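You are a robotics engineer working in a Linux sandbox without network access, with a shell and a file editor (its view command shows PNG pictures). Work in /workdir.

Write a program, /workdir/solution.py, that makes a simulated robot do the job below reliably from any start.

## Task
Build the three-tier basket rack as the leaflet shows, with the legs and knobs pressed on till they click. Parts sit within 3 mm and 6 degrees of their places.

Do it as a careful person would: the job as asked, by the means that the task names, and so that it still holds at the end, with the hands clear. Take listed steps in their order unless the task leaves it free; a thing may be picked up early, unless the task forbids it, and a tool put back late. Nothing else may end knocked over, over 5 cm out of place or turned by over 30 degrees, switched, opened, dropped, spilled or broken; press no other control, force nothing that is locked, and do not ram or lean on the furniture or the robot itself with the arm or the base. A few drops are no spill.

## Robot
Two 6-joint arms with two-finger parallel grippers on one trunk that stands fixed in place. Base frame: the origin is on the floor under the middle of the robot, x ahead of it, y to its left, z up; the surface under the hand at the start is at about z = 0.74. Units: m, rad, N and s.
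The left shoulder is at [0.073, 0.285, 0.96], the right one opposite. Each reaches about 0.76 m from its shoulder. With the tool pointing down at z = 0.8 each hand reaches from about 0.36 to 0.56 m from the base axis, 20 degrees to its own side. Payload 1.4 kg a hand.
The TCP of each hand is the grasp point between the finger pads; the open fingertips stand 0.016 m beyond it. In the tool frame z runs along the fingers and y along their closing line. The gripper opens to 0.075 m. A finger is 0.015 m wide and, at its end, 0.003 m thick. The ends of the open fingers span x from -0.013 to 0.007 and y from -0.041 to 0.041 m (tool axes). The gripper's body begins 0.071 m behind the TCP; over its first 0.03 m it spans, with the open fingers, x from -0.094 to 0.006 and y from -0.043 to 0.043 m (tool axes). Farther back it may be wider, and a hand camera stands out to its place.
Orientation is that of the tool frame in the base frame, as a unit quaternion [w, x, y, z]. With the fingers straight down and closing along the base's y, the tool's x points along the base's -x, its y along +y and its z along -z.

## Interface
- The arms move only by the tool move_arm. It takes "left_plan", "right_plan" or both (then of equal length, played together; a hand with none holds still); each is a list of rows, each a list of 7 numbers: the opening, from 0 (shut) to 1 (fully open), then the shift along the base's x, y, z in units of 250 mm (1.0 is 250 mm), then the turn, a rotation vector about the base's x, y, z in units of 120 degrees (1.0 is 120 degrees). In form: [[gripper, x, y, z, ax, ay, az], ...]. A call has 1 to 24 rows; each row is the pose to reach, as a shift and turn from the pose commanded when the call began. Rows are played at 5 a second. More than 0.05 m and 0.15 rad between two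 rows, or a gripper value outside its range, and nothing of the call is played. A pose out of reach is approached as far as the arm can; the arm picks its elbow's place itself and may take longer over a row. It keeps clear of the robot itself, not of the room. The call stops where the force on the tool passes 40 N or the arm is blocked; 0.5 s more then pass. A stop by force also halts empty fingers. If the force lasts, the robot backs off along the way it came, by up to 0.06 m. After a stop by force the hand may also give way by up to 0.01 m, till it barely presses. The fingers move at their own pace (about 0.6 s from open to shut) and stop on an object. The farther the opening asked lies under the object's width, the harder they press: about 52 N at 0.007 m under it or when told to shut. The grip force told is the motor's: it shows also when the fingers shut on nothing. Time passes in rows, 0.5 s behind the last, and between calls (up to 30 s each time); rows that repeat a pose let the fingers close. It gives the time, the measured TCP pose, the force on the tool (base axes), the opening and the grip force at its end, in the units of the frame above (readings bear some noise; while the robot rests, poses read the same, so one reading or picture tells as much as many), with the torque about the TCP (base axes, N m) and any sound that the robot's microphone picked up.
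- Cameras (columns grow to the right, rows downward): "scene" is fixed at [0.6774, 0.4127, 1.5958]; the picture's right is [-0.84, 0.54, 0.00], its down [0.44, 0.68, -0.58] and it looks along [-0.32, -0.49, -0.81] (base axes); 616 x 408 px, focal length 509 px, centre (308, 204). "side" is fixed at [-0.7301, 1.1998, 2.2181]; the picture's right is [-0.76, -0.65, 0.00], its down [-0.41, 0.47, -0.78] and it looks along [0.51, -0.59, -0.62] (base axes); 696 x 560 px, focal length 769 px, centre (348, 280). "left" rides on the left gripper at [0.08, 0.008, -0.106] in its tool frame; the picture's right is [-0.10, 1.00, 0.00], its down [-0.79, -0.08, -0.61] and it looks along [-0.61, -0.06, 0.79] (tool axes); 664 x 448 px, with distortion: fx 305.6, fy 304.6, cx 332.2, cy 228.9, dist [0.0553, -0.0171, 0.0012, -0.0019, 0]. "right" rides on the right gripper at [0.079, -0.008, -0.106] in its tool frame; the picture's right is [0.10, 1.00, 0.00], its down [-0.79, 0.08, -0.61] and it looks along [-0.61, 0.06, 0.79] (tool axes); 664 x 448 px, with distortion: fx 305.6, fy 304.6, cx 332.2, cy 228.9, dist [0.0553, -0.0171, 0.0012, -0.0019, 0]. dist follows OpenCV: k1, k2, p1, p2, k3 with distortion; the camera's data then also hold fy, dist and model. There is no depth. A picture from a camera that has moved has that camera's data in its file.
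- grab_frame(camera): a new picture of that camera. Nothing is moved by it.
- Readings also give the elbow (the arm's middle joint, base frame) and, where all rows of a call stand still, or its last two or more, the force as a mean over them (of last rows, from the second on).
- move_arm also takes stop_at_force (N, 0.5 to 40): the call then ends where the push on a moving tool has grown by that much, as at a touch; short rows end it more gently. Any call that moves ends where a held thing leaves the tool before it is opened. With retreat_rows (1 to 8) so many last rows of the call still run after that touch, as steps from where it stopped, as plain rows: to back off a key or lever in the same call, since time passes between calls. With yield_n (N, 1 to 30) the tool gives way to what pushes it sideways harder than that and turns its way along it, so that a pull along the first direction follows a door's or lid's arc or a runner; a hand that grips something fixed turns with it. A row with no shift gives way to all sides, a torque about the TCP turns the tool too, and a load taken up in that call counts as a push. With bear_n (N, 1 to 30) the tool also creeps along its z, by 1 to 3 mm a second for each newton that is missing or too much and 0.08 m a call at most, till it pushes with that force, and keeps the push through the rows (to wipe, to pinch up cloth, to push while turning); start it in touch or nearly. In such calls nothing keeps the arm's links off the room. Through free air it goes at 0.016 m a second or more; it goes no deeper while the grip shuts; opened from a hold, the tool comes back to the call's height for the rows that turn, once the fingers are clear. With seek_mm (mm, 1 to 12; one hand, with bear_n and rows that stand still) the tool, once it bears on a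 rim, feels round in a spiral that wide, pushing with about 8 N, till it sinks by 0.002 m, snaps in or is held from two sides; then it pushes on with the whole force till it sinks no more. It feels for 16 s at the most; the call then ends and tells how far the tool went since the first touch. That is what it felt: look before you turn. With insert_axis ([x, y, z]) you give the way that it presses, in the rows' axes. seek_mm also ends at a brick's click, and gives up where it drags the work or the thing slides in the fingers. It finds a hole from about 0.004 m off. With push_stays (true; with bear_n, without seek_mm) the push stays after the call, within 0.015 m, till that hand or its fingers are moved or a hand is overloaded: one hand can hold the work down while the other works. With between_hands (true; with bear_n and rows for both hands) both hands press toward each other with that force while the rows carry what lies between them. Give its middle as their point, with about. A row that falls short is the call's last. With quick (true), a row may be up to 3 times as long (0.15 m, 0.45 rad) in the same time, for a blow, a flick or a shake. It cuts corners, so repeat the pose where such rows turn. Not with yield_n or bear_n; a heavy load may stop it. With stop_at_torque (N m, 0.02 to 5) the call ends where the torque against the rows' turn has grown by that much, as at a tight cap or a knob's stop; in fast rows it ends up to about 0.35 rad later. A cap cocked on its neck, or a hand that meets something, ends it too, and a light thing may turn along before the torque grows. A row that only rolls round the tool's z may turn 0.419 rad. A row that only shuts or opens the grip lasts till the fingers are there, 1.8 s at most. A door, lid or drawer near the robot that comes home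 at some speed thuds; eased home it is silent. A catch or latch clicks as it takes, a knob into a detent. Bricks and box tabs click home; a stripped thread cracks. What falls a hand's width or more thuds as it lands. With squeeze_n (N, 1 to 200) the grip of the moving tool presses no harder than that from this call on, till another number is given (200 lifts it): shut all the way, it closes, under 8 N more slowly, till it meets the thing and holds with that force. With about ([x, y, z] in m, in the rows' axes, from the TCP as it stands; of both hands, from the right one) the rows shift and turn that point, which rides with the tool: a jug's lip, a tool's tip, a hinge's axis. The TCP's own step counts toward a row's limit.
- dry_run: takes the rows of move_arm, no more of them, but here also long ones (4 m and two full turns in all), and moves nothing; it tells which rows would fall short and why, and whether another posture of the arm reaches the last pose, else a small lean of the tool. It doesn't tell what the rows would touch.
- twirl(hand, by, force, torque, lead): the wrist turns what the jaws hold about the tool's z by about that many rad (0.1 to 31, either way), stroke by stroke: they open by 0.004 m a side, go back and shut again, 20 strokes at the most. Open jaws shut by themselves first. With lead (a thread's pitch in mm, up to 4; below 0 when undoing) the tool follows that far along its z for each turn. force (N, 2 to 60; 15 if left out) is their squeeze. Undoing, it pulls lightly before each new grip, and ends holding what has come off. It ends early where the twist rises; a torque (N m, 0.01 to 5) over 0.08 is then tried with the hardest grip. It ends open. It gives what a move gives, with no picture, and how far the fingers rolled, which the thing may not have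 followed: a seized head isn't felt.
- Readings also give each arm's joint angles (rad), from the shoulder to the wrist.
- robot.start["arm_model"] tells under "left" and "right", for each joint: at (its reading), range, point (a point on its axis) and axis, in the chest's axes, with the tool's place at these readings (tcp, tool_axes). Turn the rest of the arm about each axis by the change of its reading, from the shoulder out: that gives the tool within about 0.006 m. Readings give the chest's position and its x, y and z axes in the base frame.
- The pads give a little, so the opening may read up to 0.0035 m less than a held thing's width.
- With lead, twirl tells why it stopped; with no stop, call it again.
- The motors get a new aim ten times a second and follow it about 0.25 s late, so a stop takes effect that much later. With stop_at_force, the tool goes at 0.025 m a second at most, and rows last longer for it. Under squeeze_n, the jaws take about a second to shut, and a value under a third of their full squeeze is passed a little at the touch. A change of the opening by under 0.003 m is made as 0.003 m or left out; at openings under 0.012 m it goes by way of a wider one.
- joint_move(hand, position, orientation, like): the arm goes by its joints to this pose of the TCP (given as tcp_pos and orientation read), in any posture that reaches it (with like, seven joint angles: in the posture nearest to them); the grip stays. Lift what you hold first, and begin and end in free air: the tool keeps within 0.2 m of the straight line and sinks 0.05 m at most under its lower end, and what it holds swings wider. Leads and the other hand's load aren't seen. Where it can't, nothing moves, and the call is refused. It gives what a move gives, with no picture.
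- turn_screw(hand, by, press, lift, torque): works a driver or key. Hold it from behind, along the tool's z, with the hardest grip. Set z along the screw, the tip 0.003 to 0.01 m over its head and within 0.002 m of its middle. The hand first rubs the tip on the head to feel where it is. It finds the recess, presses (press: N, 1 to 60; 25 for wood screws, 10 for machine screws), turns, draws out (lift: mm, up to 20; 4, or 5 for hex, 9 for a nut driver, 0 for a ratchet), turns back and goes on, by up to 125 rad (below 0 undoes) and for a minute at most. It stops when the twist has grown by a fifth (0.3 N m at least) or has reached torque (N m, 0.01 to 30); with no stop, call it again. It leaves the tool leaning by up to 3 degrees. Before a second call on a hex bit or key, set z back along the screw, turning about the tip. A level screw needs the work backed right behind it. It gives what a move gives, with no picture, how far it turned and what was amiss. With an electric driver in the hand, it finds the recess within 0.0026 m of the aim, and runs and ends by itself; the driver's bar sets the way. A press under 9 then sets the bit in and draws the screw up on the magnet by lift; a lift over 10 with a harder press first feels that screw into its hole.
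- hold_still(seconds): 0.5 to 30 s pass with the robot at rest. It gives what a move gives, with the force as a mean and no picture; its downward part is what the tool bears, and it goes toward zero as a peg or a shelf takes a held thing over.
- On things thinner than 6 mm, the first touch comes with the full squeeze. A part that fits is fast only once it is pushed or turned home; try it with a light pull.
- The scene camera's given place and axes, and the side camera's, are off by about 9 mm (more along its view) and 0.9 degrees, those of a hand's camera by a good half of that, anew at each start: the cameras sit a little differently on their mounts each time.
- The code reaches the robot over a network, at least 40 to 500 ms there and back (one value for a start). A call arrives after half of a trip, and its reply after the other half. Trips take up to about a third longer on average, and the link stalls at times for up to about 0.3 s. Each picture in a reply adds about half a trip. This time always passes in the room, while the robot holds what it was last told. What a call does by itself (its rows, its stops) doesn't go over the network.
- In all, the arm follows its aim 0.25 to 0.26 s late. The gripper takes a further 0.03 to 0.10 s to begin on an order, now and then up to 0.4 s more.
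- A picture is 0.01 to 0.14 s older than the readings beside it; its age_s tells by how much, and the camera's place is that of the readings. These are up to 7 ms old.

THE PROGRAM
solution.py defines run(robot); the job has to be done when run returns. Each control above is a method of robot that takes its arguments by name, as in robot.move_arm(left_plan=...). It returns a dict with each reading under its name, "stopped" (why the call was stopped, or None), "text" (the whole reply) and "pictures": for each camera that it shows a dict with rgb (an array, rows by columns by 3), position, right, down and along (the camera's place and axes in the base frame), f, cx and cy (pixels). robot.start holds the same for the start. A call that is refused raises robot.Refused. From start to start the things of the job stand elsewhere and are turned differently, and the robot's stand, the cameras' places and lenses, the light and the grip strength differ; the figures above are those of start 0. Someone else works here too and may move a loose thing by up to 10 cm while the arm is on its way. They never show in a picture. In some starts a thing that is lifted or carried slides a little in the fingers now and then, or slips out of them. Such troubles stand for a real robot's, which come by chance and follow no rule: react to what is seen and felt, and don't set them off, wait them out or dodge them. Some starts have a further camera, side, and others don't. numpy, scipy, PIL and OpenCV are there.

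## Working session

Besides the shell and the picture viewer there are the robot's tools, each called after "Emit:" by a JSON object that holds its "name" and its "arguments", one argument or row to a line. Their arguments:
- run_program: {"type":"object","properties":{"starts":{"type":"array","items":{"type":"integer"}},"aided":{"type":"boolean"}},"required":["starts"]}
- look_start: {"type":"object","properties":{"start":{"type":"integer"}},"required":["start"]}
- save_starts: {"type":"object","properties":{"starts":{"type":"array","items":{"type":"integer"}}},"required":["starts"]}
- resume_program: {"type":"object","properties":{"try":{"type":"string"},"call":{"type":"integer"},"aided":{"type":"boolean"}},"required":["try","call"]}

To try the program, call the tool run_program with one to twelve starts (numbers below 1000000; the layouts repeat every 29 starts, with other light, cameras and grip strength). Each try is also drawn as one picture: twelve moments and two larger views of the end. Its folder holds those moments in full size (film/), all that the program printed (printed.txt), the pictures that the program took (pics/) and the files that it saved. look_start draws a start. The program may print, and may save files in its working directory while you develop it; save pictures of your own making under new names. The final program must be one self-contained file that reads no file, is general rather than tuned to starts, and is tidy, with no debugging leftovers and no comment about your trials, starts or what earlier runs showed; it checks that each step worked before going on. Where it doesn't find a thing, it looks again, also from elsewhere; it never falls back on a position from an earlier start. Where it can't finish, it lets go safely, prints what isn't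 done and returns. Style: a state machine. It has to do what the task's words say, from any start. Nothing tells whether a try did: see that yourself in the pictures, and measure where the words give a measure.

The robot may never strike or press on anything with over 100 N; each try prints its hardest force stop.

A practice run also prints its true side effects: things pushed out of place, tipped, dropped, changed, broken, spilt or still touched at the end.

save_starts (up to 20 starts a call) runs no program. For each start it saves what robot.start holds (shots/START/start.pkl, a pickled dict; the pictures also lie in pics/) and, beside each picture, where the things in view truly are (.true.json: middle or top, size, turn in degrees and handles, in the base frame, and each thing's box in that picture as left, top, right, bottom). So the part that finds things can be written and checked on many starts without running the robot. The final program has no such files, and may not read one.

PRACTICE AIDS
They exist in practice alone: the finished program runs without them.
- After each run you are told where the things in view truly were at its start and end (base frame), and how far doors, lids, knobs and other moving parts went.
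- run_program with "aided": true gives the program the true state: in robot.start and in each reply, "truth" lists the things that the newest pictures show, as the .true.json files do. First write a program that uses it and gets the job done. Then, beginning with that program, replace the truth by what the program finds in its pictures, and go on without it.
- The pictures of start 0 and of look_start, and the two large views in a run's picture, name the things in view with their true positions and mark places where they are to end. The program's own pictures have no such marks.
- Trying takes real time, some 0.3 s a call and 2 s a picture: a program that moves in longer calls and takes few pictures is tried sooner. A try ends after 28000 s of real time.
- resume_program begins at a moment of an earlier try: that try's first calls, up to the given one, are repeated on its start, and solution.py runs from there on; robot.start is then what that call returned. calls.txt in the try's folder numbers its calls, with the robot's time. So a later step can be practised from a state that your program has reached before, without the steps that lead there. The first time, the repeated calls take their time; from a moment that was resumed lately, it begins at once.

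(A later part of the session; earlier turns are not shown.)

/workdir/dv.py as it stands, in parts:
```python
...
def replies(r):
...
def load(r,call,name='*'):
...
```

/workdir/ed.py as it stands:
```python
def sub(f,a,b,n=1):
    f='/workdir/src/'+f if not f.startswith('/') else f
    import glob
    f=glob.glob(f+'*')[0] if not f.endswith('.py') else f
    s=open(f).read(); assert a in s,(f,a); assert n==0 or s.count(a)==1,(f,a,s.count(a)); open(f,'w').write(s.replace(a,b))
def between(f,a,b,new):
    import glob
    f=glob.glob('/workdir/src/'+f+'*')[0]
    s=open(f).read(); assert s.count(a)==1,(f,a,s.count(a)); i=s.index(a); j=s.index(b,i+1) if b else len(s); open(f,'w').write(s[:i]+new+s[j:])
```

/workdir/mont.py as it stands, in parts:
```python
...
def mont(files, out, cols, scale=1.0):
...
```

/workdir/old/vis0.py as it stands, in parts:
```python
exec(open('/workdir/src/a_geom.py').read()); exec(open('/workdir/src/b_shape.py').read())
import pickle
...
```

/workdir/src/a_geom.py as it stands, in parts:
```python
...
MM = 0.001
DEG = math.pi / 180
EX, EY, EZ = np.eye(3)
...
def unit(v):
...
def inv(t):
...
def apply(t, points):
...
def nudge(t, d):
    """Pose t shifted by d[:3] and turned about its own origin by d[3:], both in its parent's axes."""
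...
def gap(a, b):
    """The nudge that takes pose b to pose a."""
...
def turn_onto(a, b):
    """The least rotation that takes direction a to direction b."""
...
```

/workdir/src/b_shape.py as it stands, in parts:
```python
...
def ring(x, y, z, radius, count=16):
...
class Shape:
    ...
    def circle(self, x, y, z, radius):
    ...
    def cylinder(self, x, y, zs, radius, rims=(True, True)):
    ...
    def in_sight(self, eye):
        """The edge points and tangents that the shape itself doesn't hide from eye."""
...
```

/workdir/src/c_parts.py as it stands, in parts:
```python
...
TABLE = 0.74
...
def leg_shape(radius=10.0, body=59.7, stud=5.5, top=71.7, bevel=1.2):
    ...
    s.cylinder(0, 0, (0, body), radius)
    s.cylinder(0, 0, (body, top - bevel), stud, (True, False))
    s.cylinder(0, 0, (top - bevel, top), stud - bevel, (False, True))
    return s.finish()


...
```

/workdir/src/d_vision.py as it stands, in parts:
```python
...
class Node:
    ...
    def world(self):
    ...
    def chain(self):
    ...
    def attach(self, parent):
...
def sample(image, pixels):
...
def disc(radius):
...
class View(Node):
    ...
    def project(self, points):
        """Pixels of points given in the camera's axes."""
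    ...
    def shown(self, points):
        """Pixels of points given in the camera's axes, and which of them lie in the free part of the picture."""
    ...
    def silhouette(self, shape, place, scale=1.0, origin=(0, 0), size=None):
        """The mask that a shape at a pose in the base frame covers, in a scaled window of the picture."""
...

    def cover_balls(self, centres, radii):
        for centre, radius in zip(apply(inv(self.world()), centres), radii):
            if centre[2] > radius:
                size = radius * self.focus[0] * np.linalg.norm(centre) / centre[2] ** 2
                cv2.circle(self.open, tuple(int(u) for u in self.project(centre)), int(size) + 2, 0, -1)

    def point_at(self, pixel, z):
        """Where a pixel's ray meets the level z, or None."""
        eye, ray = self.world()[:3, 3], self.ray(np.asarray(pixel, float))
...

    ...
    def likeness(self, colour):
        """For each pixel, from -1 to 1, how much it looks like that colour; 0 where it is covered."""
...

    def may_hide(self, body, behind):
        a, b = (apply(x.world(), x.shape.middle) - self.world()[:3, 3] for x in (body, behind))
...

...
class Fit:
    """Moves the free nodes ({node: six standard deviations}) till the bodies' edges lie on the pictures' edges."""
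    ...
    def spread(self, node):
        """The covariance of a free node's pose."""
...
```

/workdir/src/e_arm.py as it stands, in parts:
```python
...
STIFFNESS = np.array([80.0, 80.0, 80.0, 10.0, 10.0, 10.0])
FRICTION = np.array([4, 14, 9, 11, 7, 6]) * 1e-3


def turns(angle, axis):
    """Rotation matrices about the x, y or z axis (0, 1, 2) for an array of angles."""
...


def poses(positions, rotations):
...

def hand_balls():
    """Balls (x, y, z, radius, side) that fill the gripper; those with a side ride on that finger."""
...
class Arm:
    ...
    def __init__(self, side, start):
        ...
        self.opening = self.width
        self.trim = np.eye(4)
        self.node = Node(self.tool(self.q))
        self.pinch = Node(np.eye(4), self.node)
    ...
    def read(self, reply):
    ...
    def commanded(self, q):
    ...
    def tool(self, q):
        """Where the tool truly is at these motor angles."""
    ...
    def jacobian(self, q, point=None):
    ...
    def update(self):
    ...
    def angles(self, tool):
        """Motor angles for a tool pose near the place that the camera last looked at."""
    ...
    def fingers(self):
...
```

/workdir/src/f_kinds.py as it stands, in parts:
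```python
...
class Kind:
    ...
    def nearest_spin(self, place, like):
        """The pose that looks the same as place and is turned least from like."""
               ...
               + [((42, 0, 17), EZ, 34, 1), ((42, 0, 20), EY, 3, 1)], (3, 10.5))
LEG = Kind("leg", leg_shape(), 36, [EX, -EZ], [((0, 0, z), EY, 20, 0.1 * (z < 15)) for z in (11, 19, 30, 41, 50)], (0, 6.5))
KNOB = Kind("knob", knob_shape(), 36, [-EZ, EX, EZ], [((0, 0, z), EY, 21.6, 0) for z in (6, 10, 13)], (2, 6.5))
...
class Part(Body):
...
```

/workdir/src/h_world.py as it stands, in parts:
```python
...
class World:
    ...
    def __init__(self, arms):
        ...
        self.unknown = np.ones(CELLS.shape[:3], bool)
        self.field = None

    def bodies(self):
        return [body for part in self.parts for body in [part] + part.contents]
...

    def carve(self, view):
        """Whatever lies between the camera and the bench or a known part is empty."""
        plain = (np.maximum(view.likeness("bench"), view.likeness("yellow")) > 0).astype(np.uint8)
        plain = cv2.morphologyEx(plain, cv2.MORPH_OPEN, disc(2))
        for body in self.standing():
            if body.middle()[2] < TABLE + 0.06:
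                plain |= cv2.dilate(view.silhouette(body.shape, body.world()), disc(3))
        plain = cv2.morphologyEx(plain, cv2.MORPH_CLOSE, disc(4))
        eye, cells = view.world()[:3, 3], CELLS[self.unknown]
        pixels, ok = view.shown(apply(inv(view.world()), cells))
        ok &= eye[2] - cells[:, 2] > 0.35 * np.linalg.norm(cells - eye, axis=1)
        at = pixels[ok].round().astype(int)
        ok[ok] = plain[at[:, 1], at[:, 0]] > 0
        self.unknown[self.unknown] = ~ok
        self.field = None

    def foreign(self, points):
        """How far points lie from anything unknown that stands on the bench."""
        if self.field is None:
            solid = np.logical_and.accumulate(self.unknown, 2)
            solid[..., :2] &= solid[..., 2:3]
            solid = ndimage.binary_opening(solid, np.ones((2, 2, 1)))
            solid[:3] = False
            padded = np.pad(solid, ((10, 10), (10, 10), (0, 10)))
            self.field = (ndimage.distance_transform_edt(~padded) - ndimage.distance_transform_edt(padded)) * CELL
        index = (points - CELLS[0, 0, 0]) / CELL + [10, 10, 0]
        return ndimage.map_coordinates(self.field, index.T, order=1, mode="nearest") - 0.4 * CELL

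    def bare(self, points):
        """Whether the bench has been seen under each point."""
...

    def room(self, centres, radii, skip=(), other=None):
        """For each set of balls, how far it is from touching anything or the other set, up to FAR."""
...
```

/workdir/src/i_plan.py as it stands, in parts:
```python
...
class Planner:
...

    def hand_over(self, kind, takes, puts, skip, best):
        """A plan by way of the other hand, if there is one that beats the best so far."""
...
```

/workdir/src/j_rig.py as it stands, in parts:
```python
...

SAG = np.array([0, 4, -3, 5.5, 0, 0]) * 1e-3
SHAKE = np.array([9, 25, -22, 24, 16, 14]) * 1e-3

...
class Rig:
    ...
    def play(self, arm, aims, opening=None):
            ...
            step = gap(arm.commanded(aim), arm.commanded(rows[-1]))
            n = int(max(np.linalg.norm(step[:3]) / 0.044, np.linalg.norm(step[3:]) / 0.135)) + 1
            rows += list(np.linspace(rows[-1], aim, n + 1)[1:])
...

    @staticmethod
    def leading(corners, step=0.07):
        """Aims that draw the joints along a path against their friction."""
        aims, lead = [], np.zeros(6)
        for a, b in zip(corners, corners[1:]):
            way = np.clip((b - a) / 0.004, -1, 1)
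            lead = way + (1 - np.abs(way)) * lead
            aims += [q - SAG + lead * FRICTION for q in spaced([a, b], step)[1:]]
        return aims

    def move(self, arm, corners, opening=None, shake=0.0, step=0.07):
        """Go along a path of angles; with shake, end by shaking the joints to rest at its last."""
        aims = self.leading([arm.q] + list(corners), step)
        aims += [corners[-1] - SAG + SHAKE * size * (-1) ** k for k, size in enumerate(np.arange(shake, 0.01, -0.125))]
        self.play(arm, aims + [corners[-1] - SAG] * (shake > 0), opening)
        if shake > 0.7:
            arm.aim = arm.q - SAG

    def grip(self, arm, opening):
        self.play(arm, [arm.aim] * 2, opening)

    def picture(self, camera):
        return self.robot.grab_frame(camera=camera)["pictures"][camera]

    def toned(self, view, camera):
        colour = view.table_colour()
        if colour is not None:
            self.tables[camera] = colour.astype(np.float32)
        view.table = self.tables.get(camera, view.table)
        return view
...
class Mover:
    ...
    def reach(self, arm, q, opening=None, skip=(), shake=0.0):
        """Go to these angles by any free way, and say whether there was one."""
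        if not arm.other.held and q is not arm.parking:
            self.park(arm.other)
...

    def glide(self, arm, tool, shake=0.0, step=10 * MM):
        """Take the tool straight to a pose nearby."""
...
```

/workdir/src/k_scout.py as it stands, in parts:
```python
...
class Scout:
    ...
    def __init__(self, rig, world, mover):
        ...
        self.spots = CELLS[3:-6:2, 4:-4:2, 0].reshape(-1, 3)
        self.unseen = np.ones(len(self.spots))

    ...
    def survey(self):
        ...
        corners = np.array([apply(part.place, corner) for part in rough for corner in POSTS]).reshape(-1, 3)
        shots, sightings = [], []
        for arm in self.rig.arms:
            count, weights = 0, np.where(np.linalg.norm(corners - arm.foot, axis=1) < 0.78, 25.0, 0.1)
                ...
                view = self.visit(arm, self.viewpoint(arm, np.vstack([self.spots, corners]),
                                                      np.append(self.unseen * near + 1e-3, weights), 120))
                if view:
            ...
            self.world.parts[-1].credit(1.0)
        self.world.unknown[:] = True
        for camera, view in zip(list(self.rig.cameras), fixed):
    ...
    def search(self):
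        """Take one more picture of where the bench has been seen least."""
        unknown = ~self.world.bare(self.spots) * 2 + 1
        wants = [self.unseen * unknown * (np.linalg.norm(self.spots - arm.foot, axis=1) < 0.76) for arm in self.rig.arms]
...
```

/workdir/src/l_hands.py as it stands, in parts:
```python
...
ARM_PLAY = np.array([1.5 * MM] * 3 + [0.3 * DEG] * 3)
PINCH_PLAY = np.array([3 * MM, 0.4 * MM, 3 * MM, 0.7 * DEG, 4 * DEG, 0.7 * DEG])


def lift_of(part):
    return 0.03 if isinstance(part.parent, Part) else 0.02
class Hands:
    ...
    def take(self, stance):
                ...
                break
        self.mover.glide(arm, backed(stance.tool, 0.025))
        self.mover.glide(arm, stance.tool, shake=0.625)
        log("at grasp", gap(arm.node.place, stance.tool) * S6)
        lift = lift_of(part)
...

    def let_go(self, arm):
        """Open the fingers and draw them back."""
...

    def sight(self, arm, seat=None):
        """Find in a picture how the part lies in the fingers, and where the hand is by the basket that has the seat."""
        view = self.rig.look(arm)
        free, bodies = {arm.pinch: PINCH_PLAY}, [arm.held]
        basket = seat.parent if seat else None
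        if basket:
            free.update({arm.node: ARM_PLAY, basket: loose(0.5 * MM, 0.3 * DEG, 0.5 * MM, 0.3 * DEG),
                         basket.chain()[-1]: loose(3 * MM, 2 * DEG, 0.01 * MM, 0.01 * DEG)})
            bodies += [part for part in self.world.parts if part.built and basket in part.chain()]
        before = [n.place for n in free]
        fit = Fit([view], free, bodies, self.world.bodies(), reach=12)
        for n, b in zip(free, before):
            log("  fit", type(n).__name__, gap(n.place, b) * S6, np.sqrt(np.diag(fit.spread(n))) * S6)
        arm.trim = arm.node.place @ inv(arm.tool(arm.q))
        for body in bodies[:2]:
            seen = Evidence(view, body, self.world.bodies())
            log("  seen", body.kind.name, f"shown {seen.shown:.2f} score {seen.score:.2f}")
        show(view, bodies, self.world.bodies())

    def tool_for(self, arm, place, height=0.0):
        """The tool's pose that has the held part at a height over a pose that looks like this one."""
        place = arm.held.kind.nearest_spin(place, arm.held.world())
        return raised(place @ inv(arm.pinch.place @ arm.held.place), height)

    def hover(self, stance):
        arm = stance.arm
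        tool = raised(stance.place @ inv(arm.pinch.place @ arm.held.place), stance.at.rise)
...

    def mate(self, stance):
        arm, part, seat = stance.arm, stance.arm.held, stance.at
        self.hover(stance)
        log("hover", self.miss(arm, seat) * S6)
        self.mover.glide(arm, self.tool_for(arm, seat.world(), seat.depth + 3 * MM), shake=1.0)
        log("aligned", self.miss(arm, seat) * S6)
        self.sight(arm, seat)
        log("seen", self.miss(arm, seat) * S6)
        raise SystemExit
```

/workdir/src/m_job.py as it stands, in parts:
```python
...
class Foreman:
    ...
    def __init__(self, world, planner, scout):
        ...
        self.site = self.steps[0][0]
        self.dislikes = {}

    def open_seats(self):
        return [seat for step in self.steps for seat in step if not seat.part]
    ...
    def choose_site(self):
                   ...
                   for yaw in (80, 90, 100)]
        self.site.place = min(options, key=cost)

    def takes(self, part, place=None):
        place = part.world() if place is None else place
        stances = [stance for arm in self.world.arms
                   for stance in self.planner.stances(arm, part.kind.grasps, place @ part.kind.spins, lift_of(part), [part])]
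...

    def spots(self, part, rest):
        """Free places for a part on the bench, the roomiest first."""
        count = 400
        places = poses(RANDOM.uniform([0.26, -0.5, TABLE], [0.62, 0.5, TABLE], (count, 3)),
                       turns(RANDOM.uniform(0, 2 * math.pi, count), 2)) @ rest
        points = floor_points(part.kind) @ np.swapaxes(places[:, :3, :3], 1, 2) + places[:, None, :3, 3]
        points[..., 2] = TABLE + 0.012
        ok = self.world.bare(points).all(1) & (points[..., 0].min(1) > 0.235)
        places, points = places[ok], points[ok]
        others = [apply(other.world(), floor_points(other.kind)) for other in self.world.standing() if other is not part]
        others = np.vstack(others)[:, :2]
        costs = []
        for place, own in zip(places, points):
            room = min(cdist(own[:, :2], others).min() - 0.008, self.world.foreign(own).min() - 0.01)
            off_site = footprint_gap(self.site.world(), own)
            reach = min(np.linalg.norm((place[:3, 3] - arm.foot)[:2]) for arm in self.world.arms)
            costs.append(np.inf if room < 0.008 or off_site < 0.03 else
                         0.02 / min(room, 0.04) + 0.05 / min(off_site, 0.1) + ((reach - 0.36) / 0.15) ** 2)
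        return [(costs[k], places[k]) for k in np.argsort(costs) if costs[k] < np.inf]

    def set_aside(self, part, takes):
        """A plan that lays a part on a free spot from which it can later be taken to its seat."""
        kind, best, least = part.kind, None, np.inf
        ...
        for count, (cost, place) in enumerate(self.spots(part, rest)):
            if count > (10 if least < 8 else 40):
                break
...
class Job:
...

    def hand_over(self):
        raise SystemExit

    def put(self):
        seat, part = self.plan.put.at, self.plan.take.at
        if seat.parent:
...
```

View /workdir/tmp/a.png

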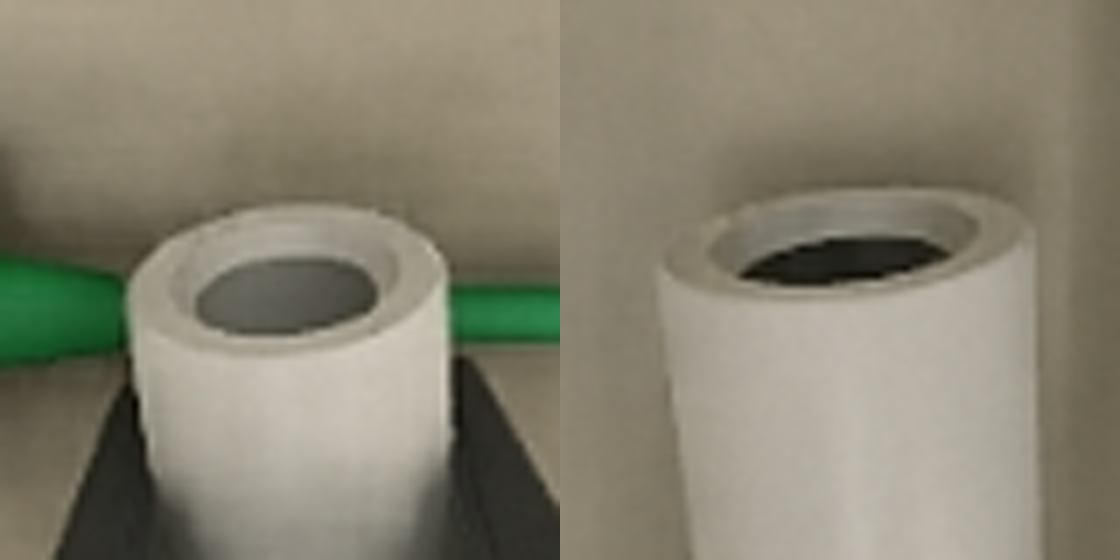

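```bash
cd /workdir && python3 - <<'E'
from ed import *
between('d_','    def cover_balls(','    def point_at(','''    def cover_balls(self, centres, radii):
        for centre, radius in zip(apply(inv(self.world()), centres), radii):
            sin = min(radius / np.linalg.norm(centre), 0.99)
            rim = ring(0, 0, math.sqrt(1 - sin * sin), sin) @ turn_onto(EZ, centre).T
            if rim[:, 2].max() > 0.5:
                cv2.fillConvexPoly(self.open, cv2.convexHull(self.project(rim).astype(np.int32)), 0)

''')
sub('d_','''    def may_hide(''','''    def edge_field(self):
        """For each pixel, the way that an edge nearby runs: its strength times cosine and sine of twice its angle."""
        gx, gy = (cv2.Sobel(cv2.GaussianBlur(self.rgb, (0, 0), 0.7), cv2.CV_32F, *order) / 8 for order in ((1, 0), (0, 1)))
        field = np.dstack([(gx * gx - gy * gy).sum(2), 2 * (gx * gy).sum(2)])
        return cv2.GaussianBlur(field * (self.open / (np.linalg.norm(field, axis=2) + 50))[..., None], (0, 0), 1.2)

    def scan(self, body, node, nudges, spread):
        """Move the node that a body rides on by the likely nudge that lays most of its edges on the picture's."""
        relative = inv(self.world()) @ body.world()
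        points, tangents = body.shape.in_sight(inv(relative)[:3, 3])
        along = unit(self.project(apply(relative, points + 1e-4 * tangents)) - self.project(apply(relative, points)))
        ways = np.stack([along[:, 1] ** 2 - along[:, 0] ** 2, -2 * along[:, 0] * along[:, 1]], 1)
        places = poses(node.place[:3, 3] + nudges[:, :3], Rotation.from_rotvec(nudges[:, 3:]).as_matrix() @ node.place[:3, :3])
        cameras = inv(self.world()) @ node.world() @ inv(node.place) @ places @ inv(node.world()) @ body.world()
        field, scores = self.edge_field(), []
        for chunk in np.array_split(cameras, len(cameras) // 1000 + 1):
            pixels = self.project(points @ np.swapaxes(chunk[:, :3, :3], 1, 2) + chunk[:, None, :3, 3])
            scores.append((sample(field, pixels) * ways).sum(2).mean(1))
        node.place = places[(np.concatenate(scores) - 0.02 * np.log1p(((nudges / spread) ** 2).sum(1))).argmax()]

    def may_hide(''')
# poses / turns are general geometry
s=open('src/e_arm.py').read(); i=s.index('def turns('); j=s.index('def hand_balls')
open('src/a_geom.py','a').write('\n\n'+s[i:j].rstrip()+'\n'); open('src/e_arm.py','w').write(s[:i]+s[j:])
sub('c_','''    s.cylinder(0, 0, (body, top - bevel), stud, (True, False))
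''','''    s.cylinder(0, 0, (body, top - bevel), stud, (True, False))
    s.circle(0, 0, 0, 7.2)
''')
sub('f_','(11, 19, 30, 41, 50)], (0, 6.5))','(11, 19, 30, 41, 50)], (2, 7, 10.5))')
sub('h_','''        self.field = None

    def bodies''','''        self.cleanness = np.zeros(CELLS.shape[:2])
        self.field = None

    def bodies''')
between('h_','    def carve(','    def foreign(','''    def carve(self, view):
        """Whatever lies between the camera and the bench or a known part is empty."""
        bench, known = (view.likeness("bench") > 0).astype(np.uint8), np.zeros(view.open.shape, np.uint8)
        for body in self.standing():
            if body.middle()[2] < TABLE + 0.06:
                known |= cv2.dilate(view.silhouette(body.shape, body.world()), disc(3))
        plain = cv2.morphologyEx(bench | (view.likeness("yellow") > 0), cv2.MORPH_OPEN, disc(2))
        plain = cv2.morphologyEx(plain | known, cv2.MORPH_CLOSE, disc(4))
        ok, at, _ = self.steeply_seen(view, CELLS[self.unknown])
        ok[ok] = plain[at] > 0
        self.unknown[self.unknown] = ~ok
        self.field = None
        ok, at, ranges = self.steeply_seen(view, CELLS[:, :, 0])
        to_dirt = cv2.distanceTransform(bench | known | (view.open == 0), cv2.DIST_L2, 3)[at] * ranges / view.focus[0]
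        votes = np.where(to_dirt < 0.7 * CELL, -1.5, np.where(known[at], 0.2, 1)) * np.minimum(0.35 / ranges, 1) ** 2
        self.cleanness[ok] = np.clip(self.cleanness[ok] + votes, -1, 1.4)

    @staticmethod
    def steeply_seen(view, points):
        """Which points a picture shows from above, and their pixels and ranges."""
        eye = view.world()[:3, 3]
        pixels, ok = view.shown(apply(inv(view.world()), points))
        ranges = np.linalg.norm(points - eye, axis=-1)
        ok &= eye[2] - points[..., 2] > 0.35 * ranges
        return ok, tuple(pixels[ok].round().astype(int).T[::-1]), ranges[ok]

''')
between('h_','    def bare(','    def room(','''    @staticmethod
    def under(points):
        """The index of the bench's cell under each point."""
        index = np.clip(((points[..., :2] - BENCH_LOW) / CELL).round().astype(int), 0, np.array(CELLS.shape[:2]) - 1)
        return index[..., 0], index[..., 1]

    def bare(self, points):
        """Whether the bench has been seen under each point."""
        return ~self.unknown[:, :, 0][self.under(points)]

    def clean(self, points):
        """Whether not even a thin thing, such as a cable, lies under each point."""
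        return self.cleanness[self.under(points)] > 0

''')
sub('k_','self.world.unknown[:] = True','self.world.unknown[:], self.world.cleanness[:] = True, 0')
sub('k_','self.unseen = np.ones(len(self.spots))','self.unseen = np.where(self.spots[:, 1] < 0.42, 1.0, 0.2)')
sub('k_','unknown = ~self.world.bare(self.spots) * 2 + 1','unknown = np.where(self.world.clean(self.spots), 0.2, 1)')
sub('k_','np.append(self.unseen * near + 1e-3, weights)','np.append(self.unseen * near * unknown + 1e-3, weights)')
sub('k_','''        shots, sightings = [], []
''','''        shots, sightings, unknown = [], [], np.where(self.world.clean(self.spots), 0.4, 1.5)
''')
between('j_','    @staticmethod\n    def leading','    def grip(','''    @staticmethod
    def paced(arm, corners):
        """Angles along a path of corners, as far apart as the rows may be, with a soft start and end."""
        path = [corners[0]]
        for a, b in zip(corners, corners[1:]):
            tools = arm.commanded(np.linspace(a, b, 7))
            steps = np.array([gap(*pair) for pair in zip(tools, tools[1:])])
            rows = 6 * max(np.linalg.norm(steps[:, :3], axis=1).max() / 0.04, np.linalg.norm(steps[:, 3:], axis=1).max() / 0.13)
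            path += list(np.linspace(a, b, int(rows) + 2)[1:])
        if length_of(path[-2:]) > 0.035:
            path.insert(-1, 0.3 * path[-2] + 0.7 * path[-1])
        if length_of(path[:2]) > 0.035 and arm.held:
            path.insert(1, 0.7 * path[0] + 0.3 * path[1])
        return np.array(path)

    def move(self, arm, corners, opening=None, shake=0.0):
        """Draw the joints along a path against their friction; with shake, end by shaking them to rest."""
        path = self.paced(arm, [arm.q] + list(corners))
        aims, lead = [], np.zeros(6)
        for q, step in zip(path[1:], np.diff(path, axis=0)):
            way = np.clip(step / 0.003, -1, 1)
            lead = way + (1 - np.abs(way)) * lead
            aims.append(q - SAG + lead * FRICTION)
        aims += [path[-1] - SAG + SHAKE * size * (-1) ** k for k, size in enumerate(np.arange(shake, 0.01, -0.125))]
        self.play(arm, aims + [path[-1] - SAG] * (shake > 0), opening)
        if shake > 0.7:
            arm.aim = arm.q - SAG

''')
sub('j_','/ 0.044, np.linalg.norm(step[3:]) / 0.135)','/ 0.048, np.linalg.norm(step[3:]) / 0.145)')
sub('l_','''        self.mover.glide(arm, backed(stance.tool, 0.025))
        self.mover.glide(arm, stance.tool, shake=0.625)
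''','''        self.mover.glide(arm, backed(stance.tool, 0.025), stance.tool, shake=0.625)
''')
between('j_','    def glide(',None,'''    def glide(self, arm, *tools, shake=0.0, step=10 * MM):
        """Take the tool in straight lines through poses nearby."""
        path = []
        for start, end in zip((arm.node.place,) + tools, tools):
            way = gap(end, start)
            count = int(np.linalg.norm(way * [1, 1, 1, 0.1, 0.1, 0.1]) / step) + 1
            path += [arm.angles(nudge(start, way * (k + 1) / count)) for k in range(count)]
        self.rig.move(arm, path, shake=shake)
''')
between('l_','    def sight(','    def tool_for(','''    def sight(self, arm, seat=None):
        """Find in a picture how the part lies in the fingers, and where the hand is by the basket that has the seat."""
        view = self.rig.look(arm)
        others, free, bodies = self.world.bodies(), {arm.pinch: PINCH_PLAY}, [arm.held]
        before = {n: n.place for n in [arm.pinch, arm.node] + seat.chain()}  # DEV
        if arm.held.kind is BASKET:
            Fit([view], free, bodies, others, reach=30)
        else:
            view.scan(arm.held, arm.pinch, SLIDES, PINCH_PLAY)
        basket = seat.parent if seat else None
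        if basket:
            rack = {arm.node: ARM_PLAY, basket: loose(0.5 * MM, 0.3 * DEG, 0.5 * MM, 0.3 * DEG),
                    basket.chain()[-1]: loose(3 * MM, 2 * DEG, 0.01 * MM, 0.01 * DEG)}
            Fit([view], rack, [basket.part], others, reach=12)
            free.update(rack)
            bodies += [part for part in self.world.parts if part.built and basket in part.chain()]
        fit = Fit([view], free, bodies, others, reach=3)
        for n in free:  # DEV
            log("  fit", type(n).__name__, gap(n.place, before[n]) * S6, np.sqrt(np.diag(fit.spread(n))) * S6)
        arm.trim = arm.node.place @ inv(arm.tool(arm.q))
        for body in bodies[:2]:
            seen = Evidence(view, body, others)
            log("  seen", body.kind.name, f"shown {seen.shown:.2f} score {seen.score:.2f} edges {seen.edges:.2f}")
        show(view, bodies, others)

''')
sub('l_','''0.7 * DEG])
''','''0.7 * DEG])
SLIDES = np.array([(x * MM, 0, z * MM, 0, turn * DEG, 0) for x in np.arange(-9, 9.1, 0.75) for z in np.arange(-9, 9.1, 1.5)
                   for turn in range(-12, 13, 2)])
''')
between('m_','    def spots(','    def set_aside(','''    def spots(self, part, rest):
        """Free places for a part on the bench, among the kit, with their costs; the best first."""
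        count = 700
        places = poses(RANDOM.uniform([0.26, -0.5, TABLE], [0.62, 0.45, TABLE], (count, 3)),
                       turns(RANDOM.uniform(0, 2 * math.pi, count), 2)) @ rest
        points = floor_points(part.kind) @ np.swapaxes(places[:, :3, :3], 1, 2) + places[:, None, :3, 3]
        points[..., 2] = TABLE + 0.012
        ok = self.world.bare(points).all(1) & (points[..., 0].min(1) > 0.235)
        others = np.vstack([apply(other.world(), floor_points(other.kind))[:, :2]
                            for other in self.world.standing() if other is not part])
        spots = []
        for place, own in zip(places[ok], points[ok]):
            room = min(cdist(own[:, :2], others).min() - 0.008, self.world.foreign(own).min() - 0.01)
            off_site = footprint_gap(self.site.world(), own)
            outside = (own[:, :2] @ self.area[:, :2].T + self.area[:, 2]).max()
            reach = min(np.linalg.norm((place[:3, 3] - arm.foot)[:2]) for arm in self.world.arms)
            if room > 0.008 and off_site > 0.03:
                spots.append((0.02 / min(room, 0.04) + 0.05 / min(off_site, 0.1) + 2 * off_site + 25 * max(outside, 0)
                              + ((reach - 0.36) / 0.2) ** 2 + 10 * (~self.world.clean(own)).mean() ** 0.5, place))
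        return sorted(spots, key=lambda spot: spot[0])

''')
sub('m_','''        self.site.place = min(options, key=cost)
''','''        self.site.place = min(options, key=cost)
        if self.area is None:
            kit = np.vstack([points for _, points in others] + [apply(place, BASKET.skin) for place in (green.place, self.site.place)])
            self.area = ConvexHull(kit[:, :2]).equations
''')
sub('m_','''        self.dislikes = {}
''','''        self.dislikes = {}
        self.area = None
''')
sub('m_','if count > (10 if least < 8 else 40):','if count > 40 or cost + (4.0 if count < 12 else 6.0) > least:')
E
cat > d1.py <<'E'
exec(open('dv.py').read())
R=replies('010'); DEV['dir']='tmp/d'; os.system('rm -f tmp/d/*')
for c,n in((61,63),(76,78)):
    job,state=load('010',c,'put'); rig=job.rig; DEV['calls']=n; rig.hear(R[n][2]); a=rig.arms[0]
    t=time.time(); job.hands.sight(a,job.plan.put.at); print(time.time()-t)
job,state=load('010',84,'take');rig=job.rig
DEV['calls']=86; rig.hear(R[86][2]); a=rig.arms[0]
v=rig.look(a); im=drawn(v,[job.plan.take.at],1.5); im[v.open==0]//=3
mont([im]+sorted(glob.glob('tmp/d/v*.jpg')),'tmp/a.png',2,.7)
E
python3 d1.py
```

```text
[64 0s 1c]   fit Node [-0.78  0.02  1.25 -0.   -0.63 -0.37] [0.38 0.13 0.66 0.69 0.47 0.3 ]
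[64 0s 1c]   seen leg shown 0.57 score 0.94 edges 0.89
0.14913249015808105
[79 0s 1c]   fit Node [ 0.2   0.01 -0.11 -0.   -0.3   0.23] [0.15 0.12 0.35 0.69 0.37 0.17]
[79 0s 1c]   seen leg shown 0.78 score 0.80 edges 0.92
0.12365007400512695Traceback (most recent call last):
  File "/workdir/d1.py", line 8, in <module>
    v=rig.look(a); im=drawn(v,[job.plan.take.at],1.5); im[v.open==0]//=3
                                                       ~~^^^^^^^^^^^
IndexError: boolean index did not match indexed array along axis 0; size of axis is 672 but size of corresponding boolean axis is 448
```

View /workdir/tmp/a.png

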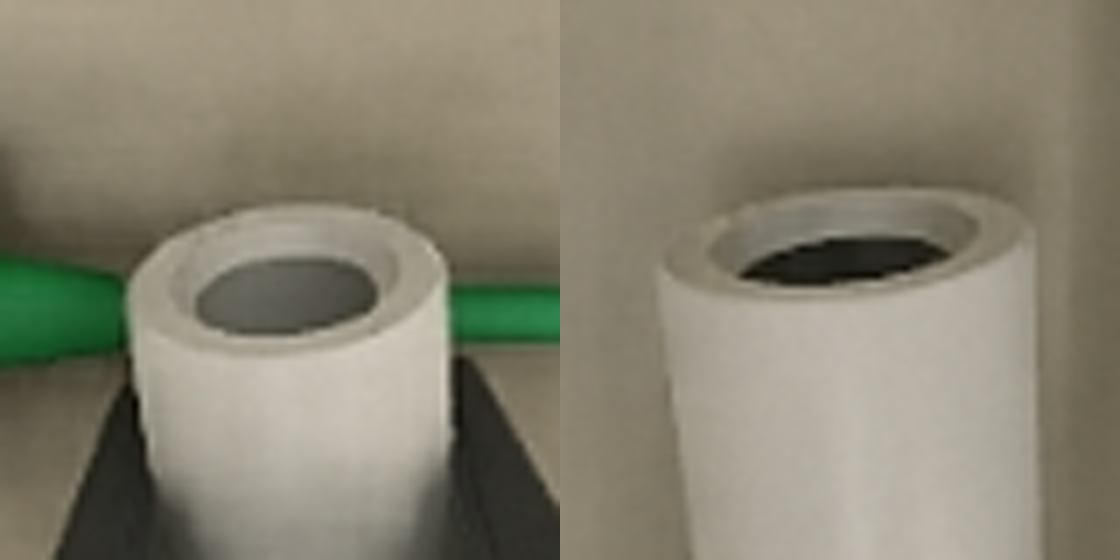

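```bash
cd /workdir && python3 - <<'E'
from ed import *
sub('e_','''        self.trim = np.eye(4)
''','''        self.trim, self.sag = np.eye(4), SAG
''')
sub('e_','''FRICTION = np.array([4, 14, 9, 11, 7, 6]) * 1e-3
''','''FRICTION = np.array([4, 14, 9, 11, 7, 6]) * 1e-3
SAG = np.array([0, 4, -3, 5.5, 0, 0]) * 1e-3
''')
sub('j_','''SAG = np.array([0, 4, -3, 5.5, 0, 0]) * 1e-3
''','')
between('j_','    def move(','    def grip(','''    def move(self, arm, corners, opening=None, shake=0.0):
        """Draw the joints along a path against their friction; with shake, end by shaking them to rest."""
        path = self.paced(arm, [arm.q] + list(corners))
        aims, lead = [], np.zeros(6)
        for q, step in zip(path[1:], np.diff(path, axis=0)):
            way = np.clip(step / 0.003, -1, 1)
            lead = way + (1 - np.abs(way)) * lead
            aims.append(q + lead * FRICTION)
        aims += [path[-1] + SHAKE * size * (-1) ** k for k, size in enumerate(np.arange(shake, 0.01, -0.125))]
        self.play(arm, np.array(aims + [path[-1]] * (shake > 0)) - arm.sag, opening)
        if shake >= 1:
            log("  sag", (arm.q - arm.aim) * 1e3, "miss", arm.jacobian(arm.q)[:3] @ (arm.q - path[-1]) * 1e3)

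''')
sub('j_','arm.aim = arm.q - SAG','arm.aim = arm.q - arm.sag')
between('l_','    def mate(',None,'''    def mate(self, stance):
        arm, part, seat = stance.arm, stance.arm.held, stance.at
        self.hover(stance)
        log("hover", self.miss(arm, seat) * S6)
        if part.kind is BASKET:
            arm.sag = arm.q - arm.aim
        for _ in range(2):
            self.mover.glide(arm, self.tool_for(arm, seat.world(), seat.depth + 3 * MM), shake=1.0)
            log("aligned", self.miss(arm, seat) * S6)
            if np.linalg.norm(self.miss(arm, seat)[:2]) < 0.7 * MM:
                break
            arm.sag = (arm.sag + arm.q - arm.aim) / 2
        self.sight(arm, seat)
        log("seen", self.miss(arm, seat) * S6)
        self.mover.glide(arm, self.tool_for(arm, seat.world(), seat.depth - 6 * MM), step=2 * MM)
        log("entered", self.miss(arm, seat) * S6, arm.force)
        self.mover.glide(arm, self.tool_for(arm, seat.world(), 0), step=4 * MM)
        log("down", self.miss(arm, seat) * S6, arm.force)
        q = arm.angles(self.tool_for(arm, seat.world()))
        clicks, last = self.rig.clicks, 0
        for force in (4,) if part.kind in (DIVIDER, CUP) else (4, 8) if part.kind is BASKET else (4, 8, 13, 18, 23, 28):
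            push = arm.jacobian(q, seat.world()[:3, 3])[2] * -1 / STIFFNESS
            self.rig.play(arm, [q - arm.sag + push * f + SHAKE * s for f, s in zip([(last + force) / 2] + [force] * 5, (0.7, -0.7, 0.7, -0.5, 0.3, 0))])
            last = force
            log("pushed", force, self.miss(arm, seat) * S6, arm.force)
            if self.rig.clicks > clicks or self.miss(arm, seat)[2] > seat.depth - 3 * MM:
                break
        self.rig.play(arm, [arm.q - arm.sag + push * force * k for k in (0.6, 0.3, 0.1, 0)])
        log("eased", self.miss(arm, seat) * S6, arm.force)
        self.sight(arm, seat)
        log("seen", self.miss(arm, seat) * S6)
        if self.miss(arm, seat)[2] > 3 * MM:
            raise SystemExit
        part.attach(seat)
        arm.sag = SAG
        self.let_go(arm)
        view = self.rig.look(arm)
        show(view, [p for p in self.world.parts if p.built or p is part], self.world.bodies())
''')
between('m_','    def hand_over(','    def put(','''    def hand_over(self):
        self.hands.hand_over(self.plan.give, self.plan.receive)
        return self.put

''')
sub('l_','''    def let_go(''','''    def hand_over(self, give, receive):
        """One hand holds the part out, and the other takes it."""
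        giver, taker, part = give.arm, receive.arm, give.arm.held
        self.mover.travel(giver, give.q, shake=0.75)
        self.sight(giver)
        taker.trim = np.eye(4)
        place = part.kind.nearest_spin(part.world(), receive.place)
        self.mover.travel(taker, taker.angles(backed(place @ receive.grasp.tool, STANDOFF)), receive.grasp.opening, shake=0.75)
        view = self.rig.look(taker)
        before = taker.node.place
        fit = Fit([view], {taker.node: 1.5 * ARM_PLAY}, [part] + giver.fingers(), self.world.bodies(), reach=3)
        log("  pass fit", gap(taker.node.place, before) * S6, Evidence(view, part, self.world.bodies()).__dict__)
        show(view, [part] + giver.fingers())
        taker.trim = taker.node.place @ inv(taker.tool(taker.q))
        self.mover.glide(taker, backed(place @ receive.grasp.tool, 0.025), place @ receive.grasp.tool, shake=0.625)
        log("at grasp", gap(taker.node.place, place @ receive.grasp.tool) * S6)
        self.close(taker, part, receive.grasp, place)
        self.let_go(giver)
        self.mover.park(giver)

    def let_go(''')
sub('l_','basket = seat.parent if seat else None','basket = seat and seat.parent')
sub('l_','[arm.pinch, arm.node] + seat.chain()}','[arm.pinch, arm.node] + (seat.chain() if seat else [])}')
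sub('j_','if not arm.other.held and q is not arm.parking:','if not arm.other.held and q is not arm.parking:')
E
python3 build.py
```

```text
None
```

Emit:
{"name": "run_program", "arguments": {
  "starts": [0,17,20,24]
}}

```text
start 0: the program ran to its end; ended at 334 s after 125 calls; force stops 0; side effects: rk leg5 is still touched; picture: runs/011_start0/film.png
truly, at the start (base frame, m): rack basket middle [0.55, -0.167, 0.767], turned 7.0 degrees; basket divider middle [0.323, -0.541, 0.771], turned -81.0 degrees; rack basket middle [0.544, 0.158, 0.767], turned 138.0 degrees; basket divider middle [0.359, -0.535, 0.771], turned -81.0 degrees; rack basket middle [0.544, -0.395, 0.767], turned -102.0 degrees; basket divider middle [0.394, -0.529, 0.771], turned -81.0 degrees; cutlery cup middle [0.329, -0.378, 0.762], turned -55.0 degrees; cutlery cup middle [0.369, -0.158, 0.762], turned 148.0 degrees; rack leg middle [0.445, -0.022, 0.75], turned -89.0 degrees; rack leg middle [0.261, -0.298, 0.75], turned -14.0 degrees; rack leg middle [0.378, 0.271, 0.75], turned 55.0 degrees; rack leg middle [0.35, -0.067, 0.75], turned 8.0 degrees; rack leg middle [0.304, 0.129, 0.75], turned 77.0 degrees; rack leg middle [0.314, 0.219, 0.75], turned 88.0 degrees; rack leg middle [0.376, -0.005, 0.75], turned -12.0 degrees; rack leg middle [0.273, -0.105, 0.75], turned 82.0 degrees
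truly, at the end (base frame, m): rack basket middle [0.424, -0.013, 0.767], turned 91.0 degrees; basket divider middle [0.424, -0.014, 0.769], turned 1.0 degrees; rack basket middle [0.544, 0.158, 0.767], turned 138.0 degrees; basket divider middle [0.359, -0.535, 0.771], turned -80.0 degrees; rack basket middle [0.544, -0.395, 0.767], turned -102.0 degrees; basket divider middle [0.394, -0.529, 0.771], turned -80.0 degrees; cutlery cup middle [0.329, -0.378, 0.762], turned -55.0 degrees; cutlery cup middle [0.369, -0.158, 0.762], turned 148.0 degrees; rack leg middle [0.432, -0.289, 0.75], turned -130.0 degrees; rack leg middle [0.261, -0.298, 0.75], turned -14.0 degrees; rack leg middle [0.378, 0.271, 0.75], turned 55.0 degrees; rack leg middle [0.297, 0.017, 0.75], turned 3.0 degrees; rack leg middle [0.304, 0.129, 0.75], turned 77.0 degrees; rack leg middle [0.483, -0.099, 0.827], turned 142.0 degrees; rack leg middle [0.327, -0.288, 0.75], turned -108.0 degrees; rack leg middle [0.273, -0.105, 0.75], turned 82.0 degrees
the left arm was stopped: stopped in row 6 (left hand): the arm was blocked; the commanded pose is now the measured one
not done: white leg, white leg, white leg, white leg, yellow basket, white divider, white leg, white leg, white leg, white leg, red basket, white divider, black knob, black knob, black knob, black knob, blue cup, blue cup
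calls 125 sim 334.3 cpu 47 real 391

start 17: the program ran to its end; ended at 143 s after 52 calls; force stops 0; side effects: none; picture: runs/011_start17/film.png
truly, at the start (base frame, m): rack basket middle [0.661, -0.063, 0.767], turned 92.0 degrees; basket divider middle [0.44, -0.342, 0.771], turned -103.0 degrees; rack basket middle [0.685, 0.174, 0.767], turned -178.0 degrees; basket divider middle [0.475, -0.35, 0.771], turned -103.0 degrees; rack basket middle [0.752, -0.393, 0.767], turned -129.0 degrees; basket divider middle [0.51, -0.359, 0.771], turned -103.0 degrees; cutlery cup middle [0.53, 0.155, 0.762], turned -58.0 degrees; cutlery cup middle [0.512, -0.217, 0.762], turned 173.0 degrees; rack leg middle [0.464, 0.421, 0.75], turned 114.0 degrees; rack leg middle [0.577, 0.308, 0.75], turned 27.0 degrees; rack leg middle [0.4, 0.177, 0.75], turned 75.0 degrees; rack leg middle [0.482, 0.28, 0.75], turned 135.0 degrees; rack leg middle [0.46, -0.035, 0.75], turned 159.0 degrees; rack leg middle [0.441, 0.353, 0.75], turned -178.0 degrees; rack leg middle [0.656, 0.357, 0.75], turned -91.0 degrees; rack leg middle [0.482, -0.127, 0.75], turned -52.0 degrees
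truly, at the end (base frame, m): rack basket middle [0.661, -0.063, 0.767], turned 92.0 degrees; basket divider middle [0.44, -0.342, 0.771], turned -103.0 degrees; rack basket middle [0.685, 0.174, 0.767], turned -178.0 degrees; basket divider middle [0.475, -0.35, 0.771], turned -103.0 degrees; rack basket middle [0.752, -0.393, 0.767], turned -129.0 degrees; basket divider middle [0.51, -0.359, 0.771], turned -103.0 degrees; cutlery cup middle [0.53, 0.155, 0.762], turned -58.0 degrees; cutlery cup middle [0.512, -0.217, 0.762], turned 173.0 degrees; rack leg middle [0.464, 0.421, 0.75], turned 114.0 degrees; rack leg middle [0.577, 0.308, 0.75], turned 27.0 degrees; rack leg middle [0.4, 0.177, 0.75], turned 75.0 degrees; rack leg middle [0.482, 0.28, 0.75], turned 135.0 degrees; rack leg middle [0.46, -0.035, 0.75], turned 159.0 degrees; rack leg middle [0.441, 0.353, 0.75], turned -178.0 degrees; rack leg middle [0.656, 0.357, 0.75], turned -91.0 degrees; rack leg middle [0.482, -0.127, 0.75], turned -52.0 degrees
the right arm was stopped: stopped in row 3 (right hand): the arm was blocked (forearm on something outside); the commanded pose is now the measured one
the right arm was stopped: stopped in row 3 (right hand): the arm was blocked (forearm on something outside); the commanded pose is now the measured one
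the right arm was stopped: stopped in row 3 (right hand): the arm was blocked; the commanded pose is now the measured one
Traceback (most recent call last):
  File "solution.py", line 2414, in run
    job.run(state)
    ~~~~~~~^^^^^^^
  File "solution.py", line 2228, in run
    state = state()
  File "solution.py", line 2244, in search
    self.foreman.choose_site()
    ~~~~~~~~~~~~~~~~~~~~~~~~^^
  File "solution.py", line 2083, in choose_site
    green = self.supply(self.site)[0]
            ~~~~~~~~~~~~~~~~~~~~~~^^^
IndexError: list index out of range

calls 52 sim 142.3 cpu 22 real 146

start 20: the program ran to its end; ended at 92 s after 40 calls; force stops 0; side effects: none; picture: runs/011_start20/film.png
truly, at the start (base frame, m): rack basket middle [0.51, 0.0, 0.767], turned -90.0 degrees; basket divider middle [0.391, -0.25, 0.771], turned -113.0 degrees; rack basket middle [0.601, 0.239, 0.767], turned -74.0 degrees; basket divider middle [0.424, -0.264, 0.771], turned -113.0 degrees; rack basket middle [0.634, -0.287, 0.767], turned 92.0 degrees; basket divider middle [0.457, -0.278, 0.771], turned -113.0 degrees; cutlery cup middle [0.367, -0.001, 0.762], turned 15.0 degrees; cutlery cup middle [0.393, 0.153, 0.762], turned 32.0 degrees; rack leg middle [0.328, 0.304, 0.75], turned 164.0 degrees; rack leg middle [0.382, 0.495, 0.75], turned -125.0 degrees; rack leg middle [0.477, 0.437, 0.75], turned -61.0 degrees; rack leg middle [0.354, 0.241, 0.75], turned -19.0 degrees; rack leg middle [0.462, 0.175, 0.75], turned 82.0 degrees; rack leg middle [0.683, 0.06, 0.75], turned 57.0 degrees; rack leg middle [0.652, -0.022, 0.75], turned -130.0 degrees; rack leg middle [0.373, 0.379, 0.75], turned -47.0 degrees
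truly, at the end (base frame, m): rack basket middle [0.51, 0.0, 0.767], turned -90.0 degrees; basket divider middle [0.391, -0.25, 0.771], turned -113.0 degrees; rack basket middle [0.601, 0.239, 0.767], turned -74.0 degrees; basket divider middle [0.424, -0.264, 0.771], turned -113.0 degrees; rack basket middle [0.634, -0.287, 0.767], turned 92.0 degrees; basket divider middle [0.457, -0.278, 0.771], turned -113.0 degrees; cutlery cup middle [0.367, -0.001, 0.762], turned 15.0 degrees; cutlery cup middle [0.393, 0.153, 0.762], turned 32.0 degrees; rack leg middle [0.328, 0.304, 0.75], turned 164.0 degrees; rack leg middle [0.382, 0.495, 0.75], turned -125.0 degrees; rack leg middle [0.477, 0.437, 0.75], turned -61.0 degrees; rack leg middle [0.354, 0.241, 0.75], turned -19.0 degrees; rack leg middle [0.462, 0.175, 0.75], turned 82.0 degrees; rack leg middle [0.683, 0.06, 0.75], turned 57.0 degrees; rack leg middle [0.652, -0.022, 0.75], turned -130.0 degrees; rack leg middle [0.373, 0.379, 0.75], turned -47.0 degrees
the right arm was stopped: stopped in row 18 (right hand): the arm was blocked (hand on something outside); the commanded pose is now the measured one
the right arm was stopped: stopped in row 3 (right hand): the arm was blocked (forearm on something outside); the commanded pose is now the measured one
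the right arm was stopped: stopped in row 5 (right hand): the arm was blocked (forearm on something outside); the commanded pose is now the measured one
the right arm was stopped: stopped in row 3 (right hand): the arm was blocked (forearm on something outside); the commanded pose is now the measured one
the right arm was stopped: stopped in row 3 (right hand): the arm was blocked; the commanded pose is now the measured one
the right arm was stopped: stopped in row 8 (right hand): the arm was blocked (forearm on something outside); the commanded pose is now the measured one
not done: green basket, white divider, white leg, white leg, white leg, white leg, yellow basket, white divider, white leg, white leg, white leg, white leg, red basket, white divider, black knob, black knob, black knob, black knob, blue cup, blue cup
calls 40 sim 91.5 cpu 9 real 95

start 24: the program ran to its end; ended at 46 s after 24 calls; force stops 0; side effects: none; picture: runs/011_start24/film.png
truly, at the start (base frame, m): rack basket middle [0.607, -0.115, 0.767], turned 162.0 degrees; basket divider middle [0.452, -0.298, 0.771], turned -91.0 degrees; rack basket middle [0.635, 0.23, 0.767], turned 79.0 degrees; basket divider middle [0.488, -0.299, 0.771], turned -91.0 degrees; rack basket middle [0.751, -0.337, 0.767], turned -14.0 degrees; basket divider middle [0.524, -0.3, 0.771], turned -91.0 degrees; cutlery cup middle [0.432, 0.264, 0.762], turned 65.0 degrees; cutlery cup middle [0.405, -0.155, 0.762], turned -170.0 degrees; rack leg middle [0.373, 0.16, 0.75], turned -46.0 degrees; rack leg middle [0.44, 0.106, 0.75], turned 176.0 degrees; rack leg middle [0.518, 0.05, 0.75], turned 1.0 degrees; rack leg middle [0.72, 0.425, 0.75], turned 128.0 degrees; rack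 leg middle [0.348, 0.286, 0.75], turned 144.0 degrees; rack leg middle [0.35, 0.076, 0.75], turned -120.0 degrees; rack leg middle [0.533, 0.413, 0.75], turned -120.0 degrees; rack leg middle [0.706, 0.074, 0.75], turned 149.0 degrees
truly, at the end (base frame, m): rack basket middle [0.607, -0.115, 0.767], turned 162.0 degrees; basket divider middle [0.452, -0.298, 0.771], turned -91.0 degrees; rack basket middle [0.635, 0.23, 0.767], turned 79.0 degrees; basket divider middle [0.488, -0.299, 0.771], turned -91.0 degrees; rack basket middle [0.751, -0.337, 0.767], turned -14.0 degrees; basket divider middle [0.524, -0.3, 0.771], turned -91.0 degrees; cutlery cup middle [0.432, 0.264, 0.762], turned 65.0 degrees; cutlery cup middle [0.405, -0.155, 0.762], turned -170.0 degrees; rack leg middle [0.373, 0.16, 0.75], turned -46.0 degrees; rack leg middle [0.44, 0.106, 0.75], turned 176.0 degrees; rack leg middle [0.518, 0.05, 0.75], turned 1.0 degrees; rack leg middle [0.72, 0.425, 0.75], turned 128.0 degrees; rack leg middle [0.348, 0.286, 0.75], turned 144.0 degrees; rack leg middle [0.35, 0.076, 0.75], turned -120.0 degrees; rack leg middle [0.533, 0.413, 0.75], turned -120.0 degrees; rack leg middle [0.706, 0.074, 0.75], turned 149.0 degrees
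the right arm was stopped: stopped in row 10 (right hand): the arm was blocked (forearm on something outside); the commanded pose is now the measured one
the right arm was stopped: stopped in row 3 (right hand): the arm was blocked; the commanded pose is now the measured one
the right arm was stopped: stopped in row 4 (right hand): the arm was blocked (forearm on something outside); the commanded pose is now the measured one
the right arm was stopped: stopped in row 13 (right hand): the arm was blocked (forearm on something outside); the commanded pose is now the measured one
the right arm was stopped: stopped in row 6 (right hand): the arm was blocked (forearm on something outside); the commanded pose is now the measured one
the right arm was stopped: stopped in row 5 (right hand): the arm was blocked (forearm on something outside); the commanded pose is now the measured one
not done: green basket, white divider, white leg, white leg, white leg, white leg, yellow basket, white divider, white leg, white leg, white leg, white leg, red basket, white divider, black knob, black knob, black knob, black knob, blue cup, blue cup
calls 24 sim 45.8 cpu 5 real 48
```

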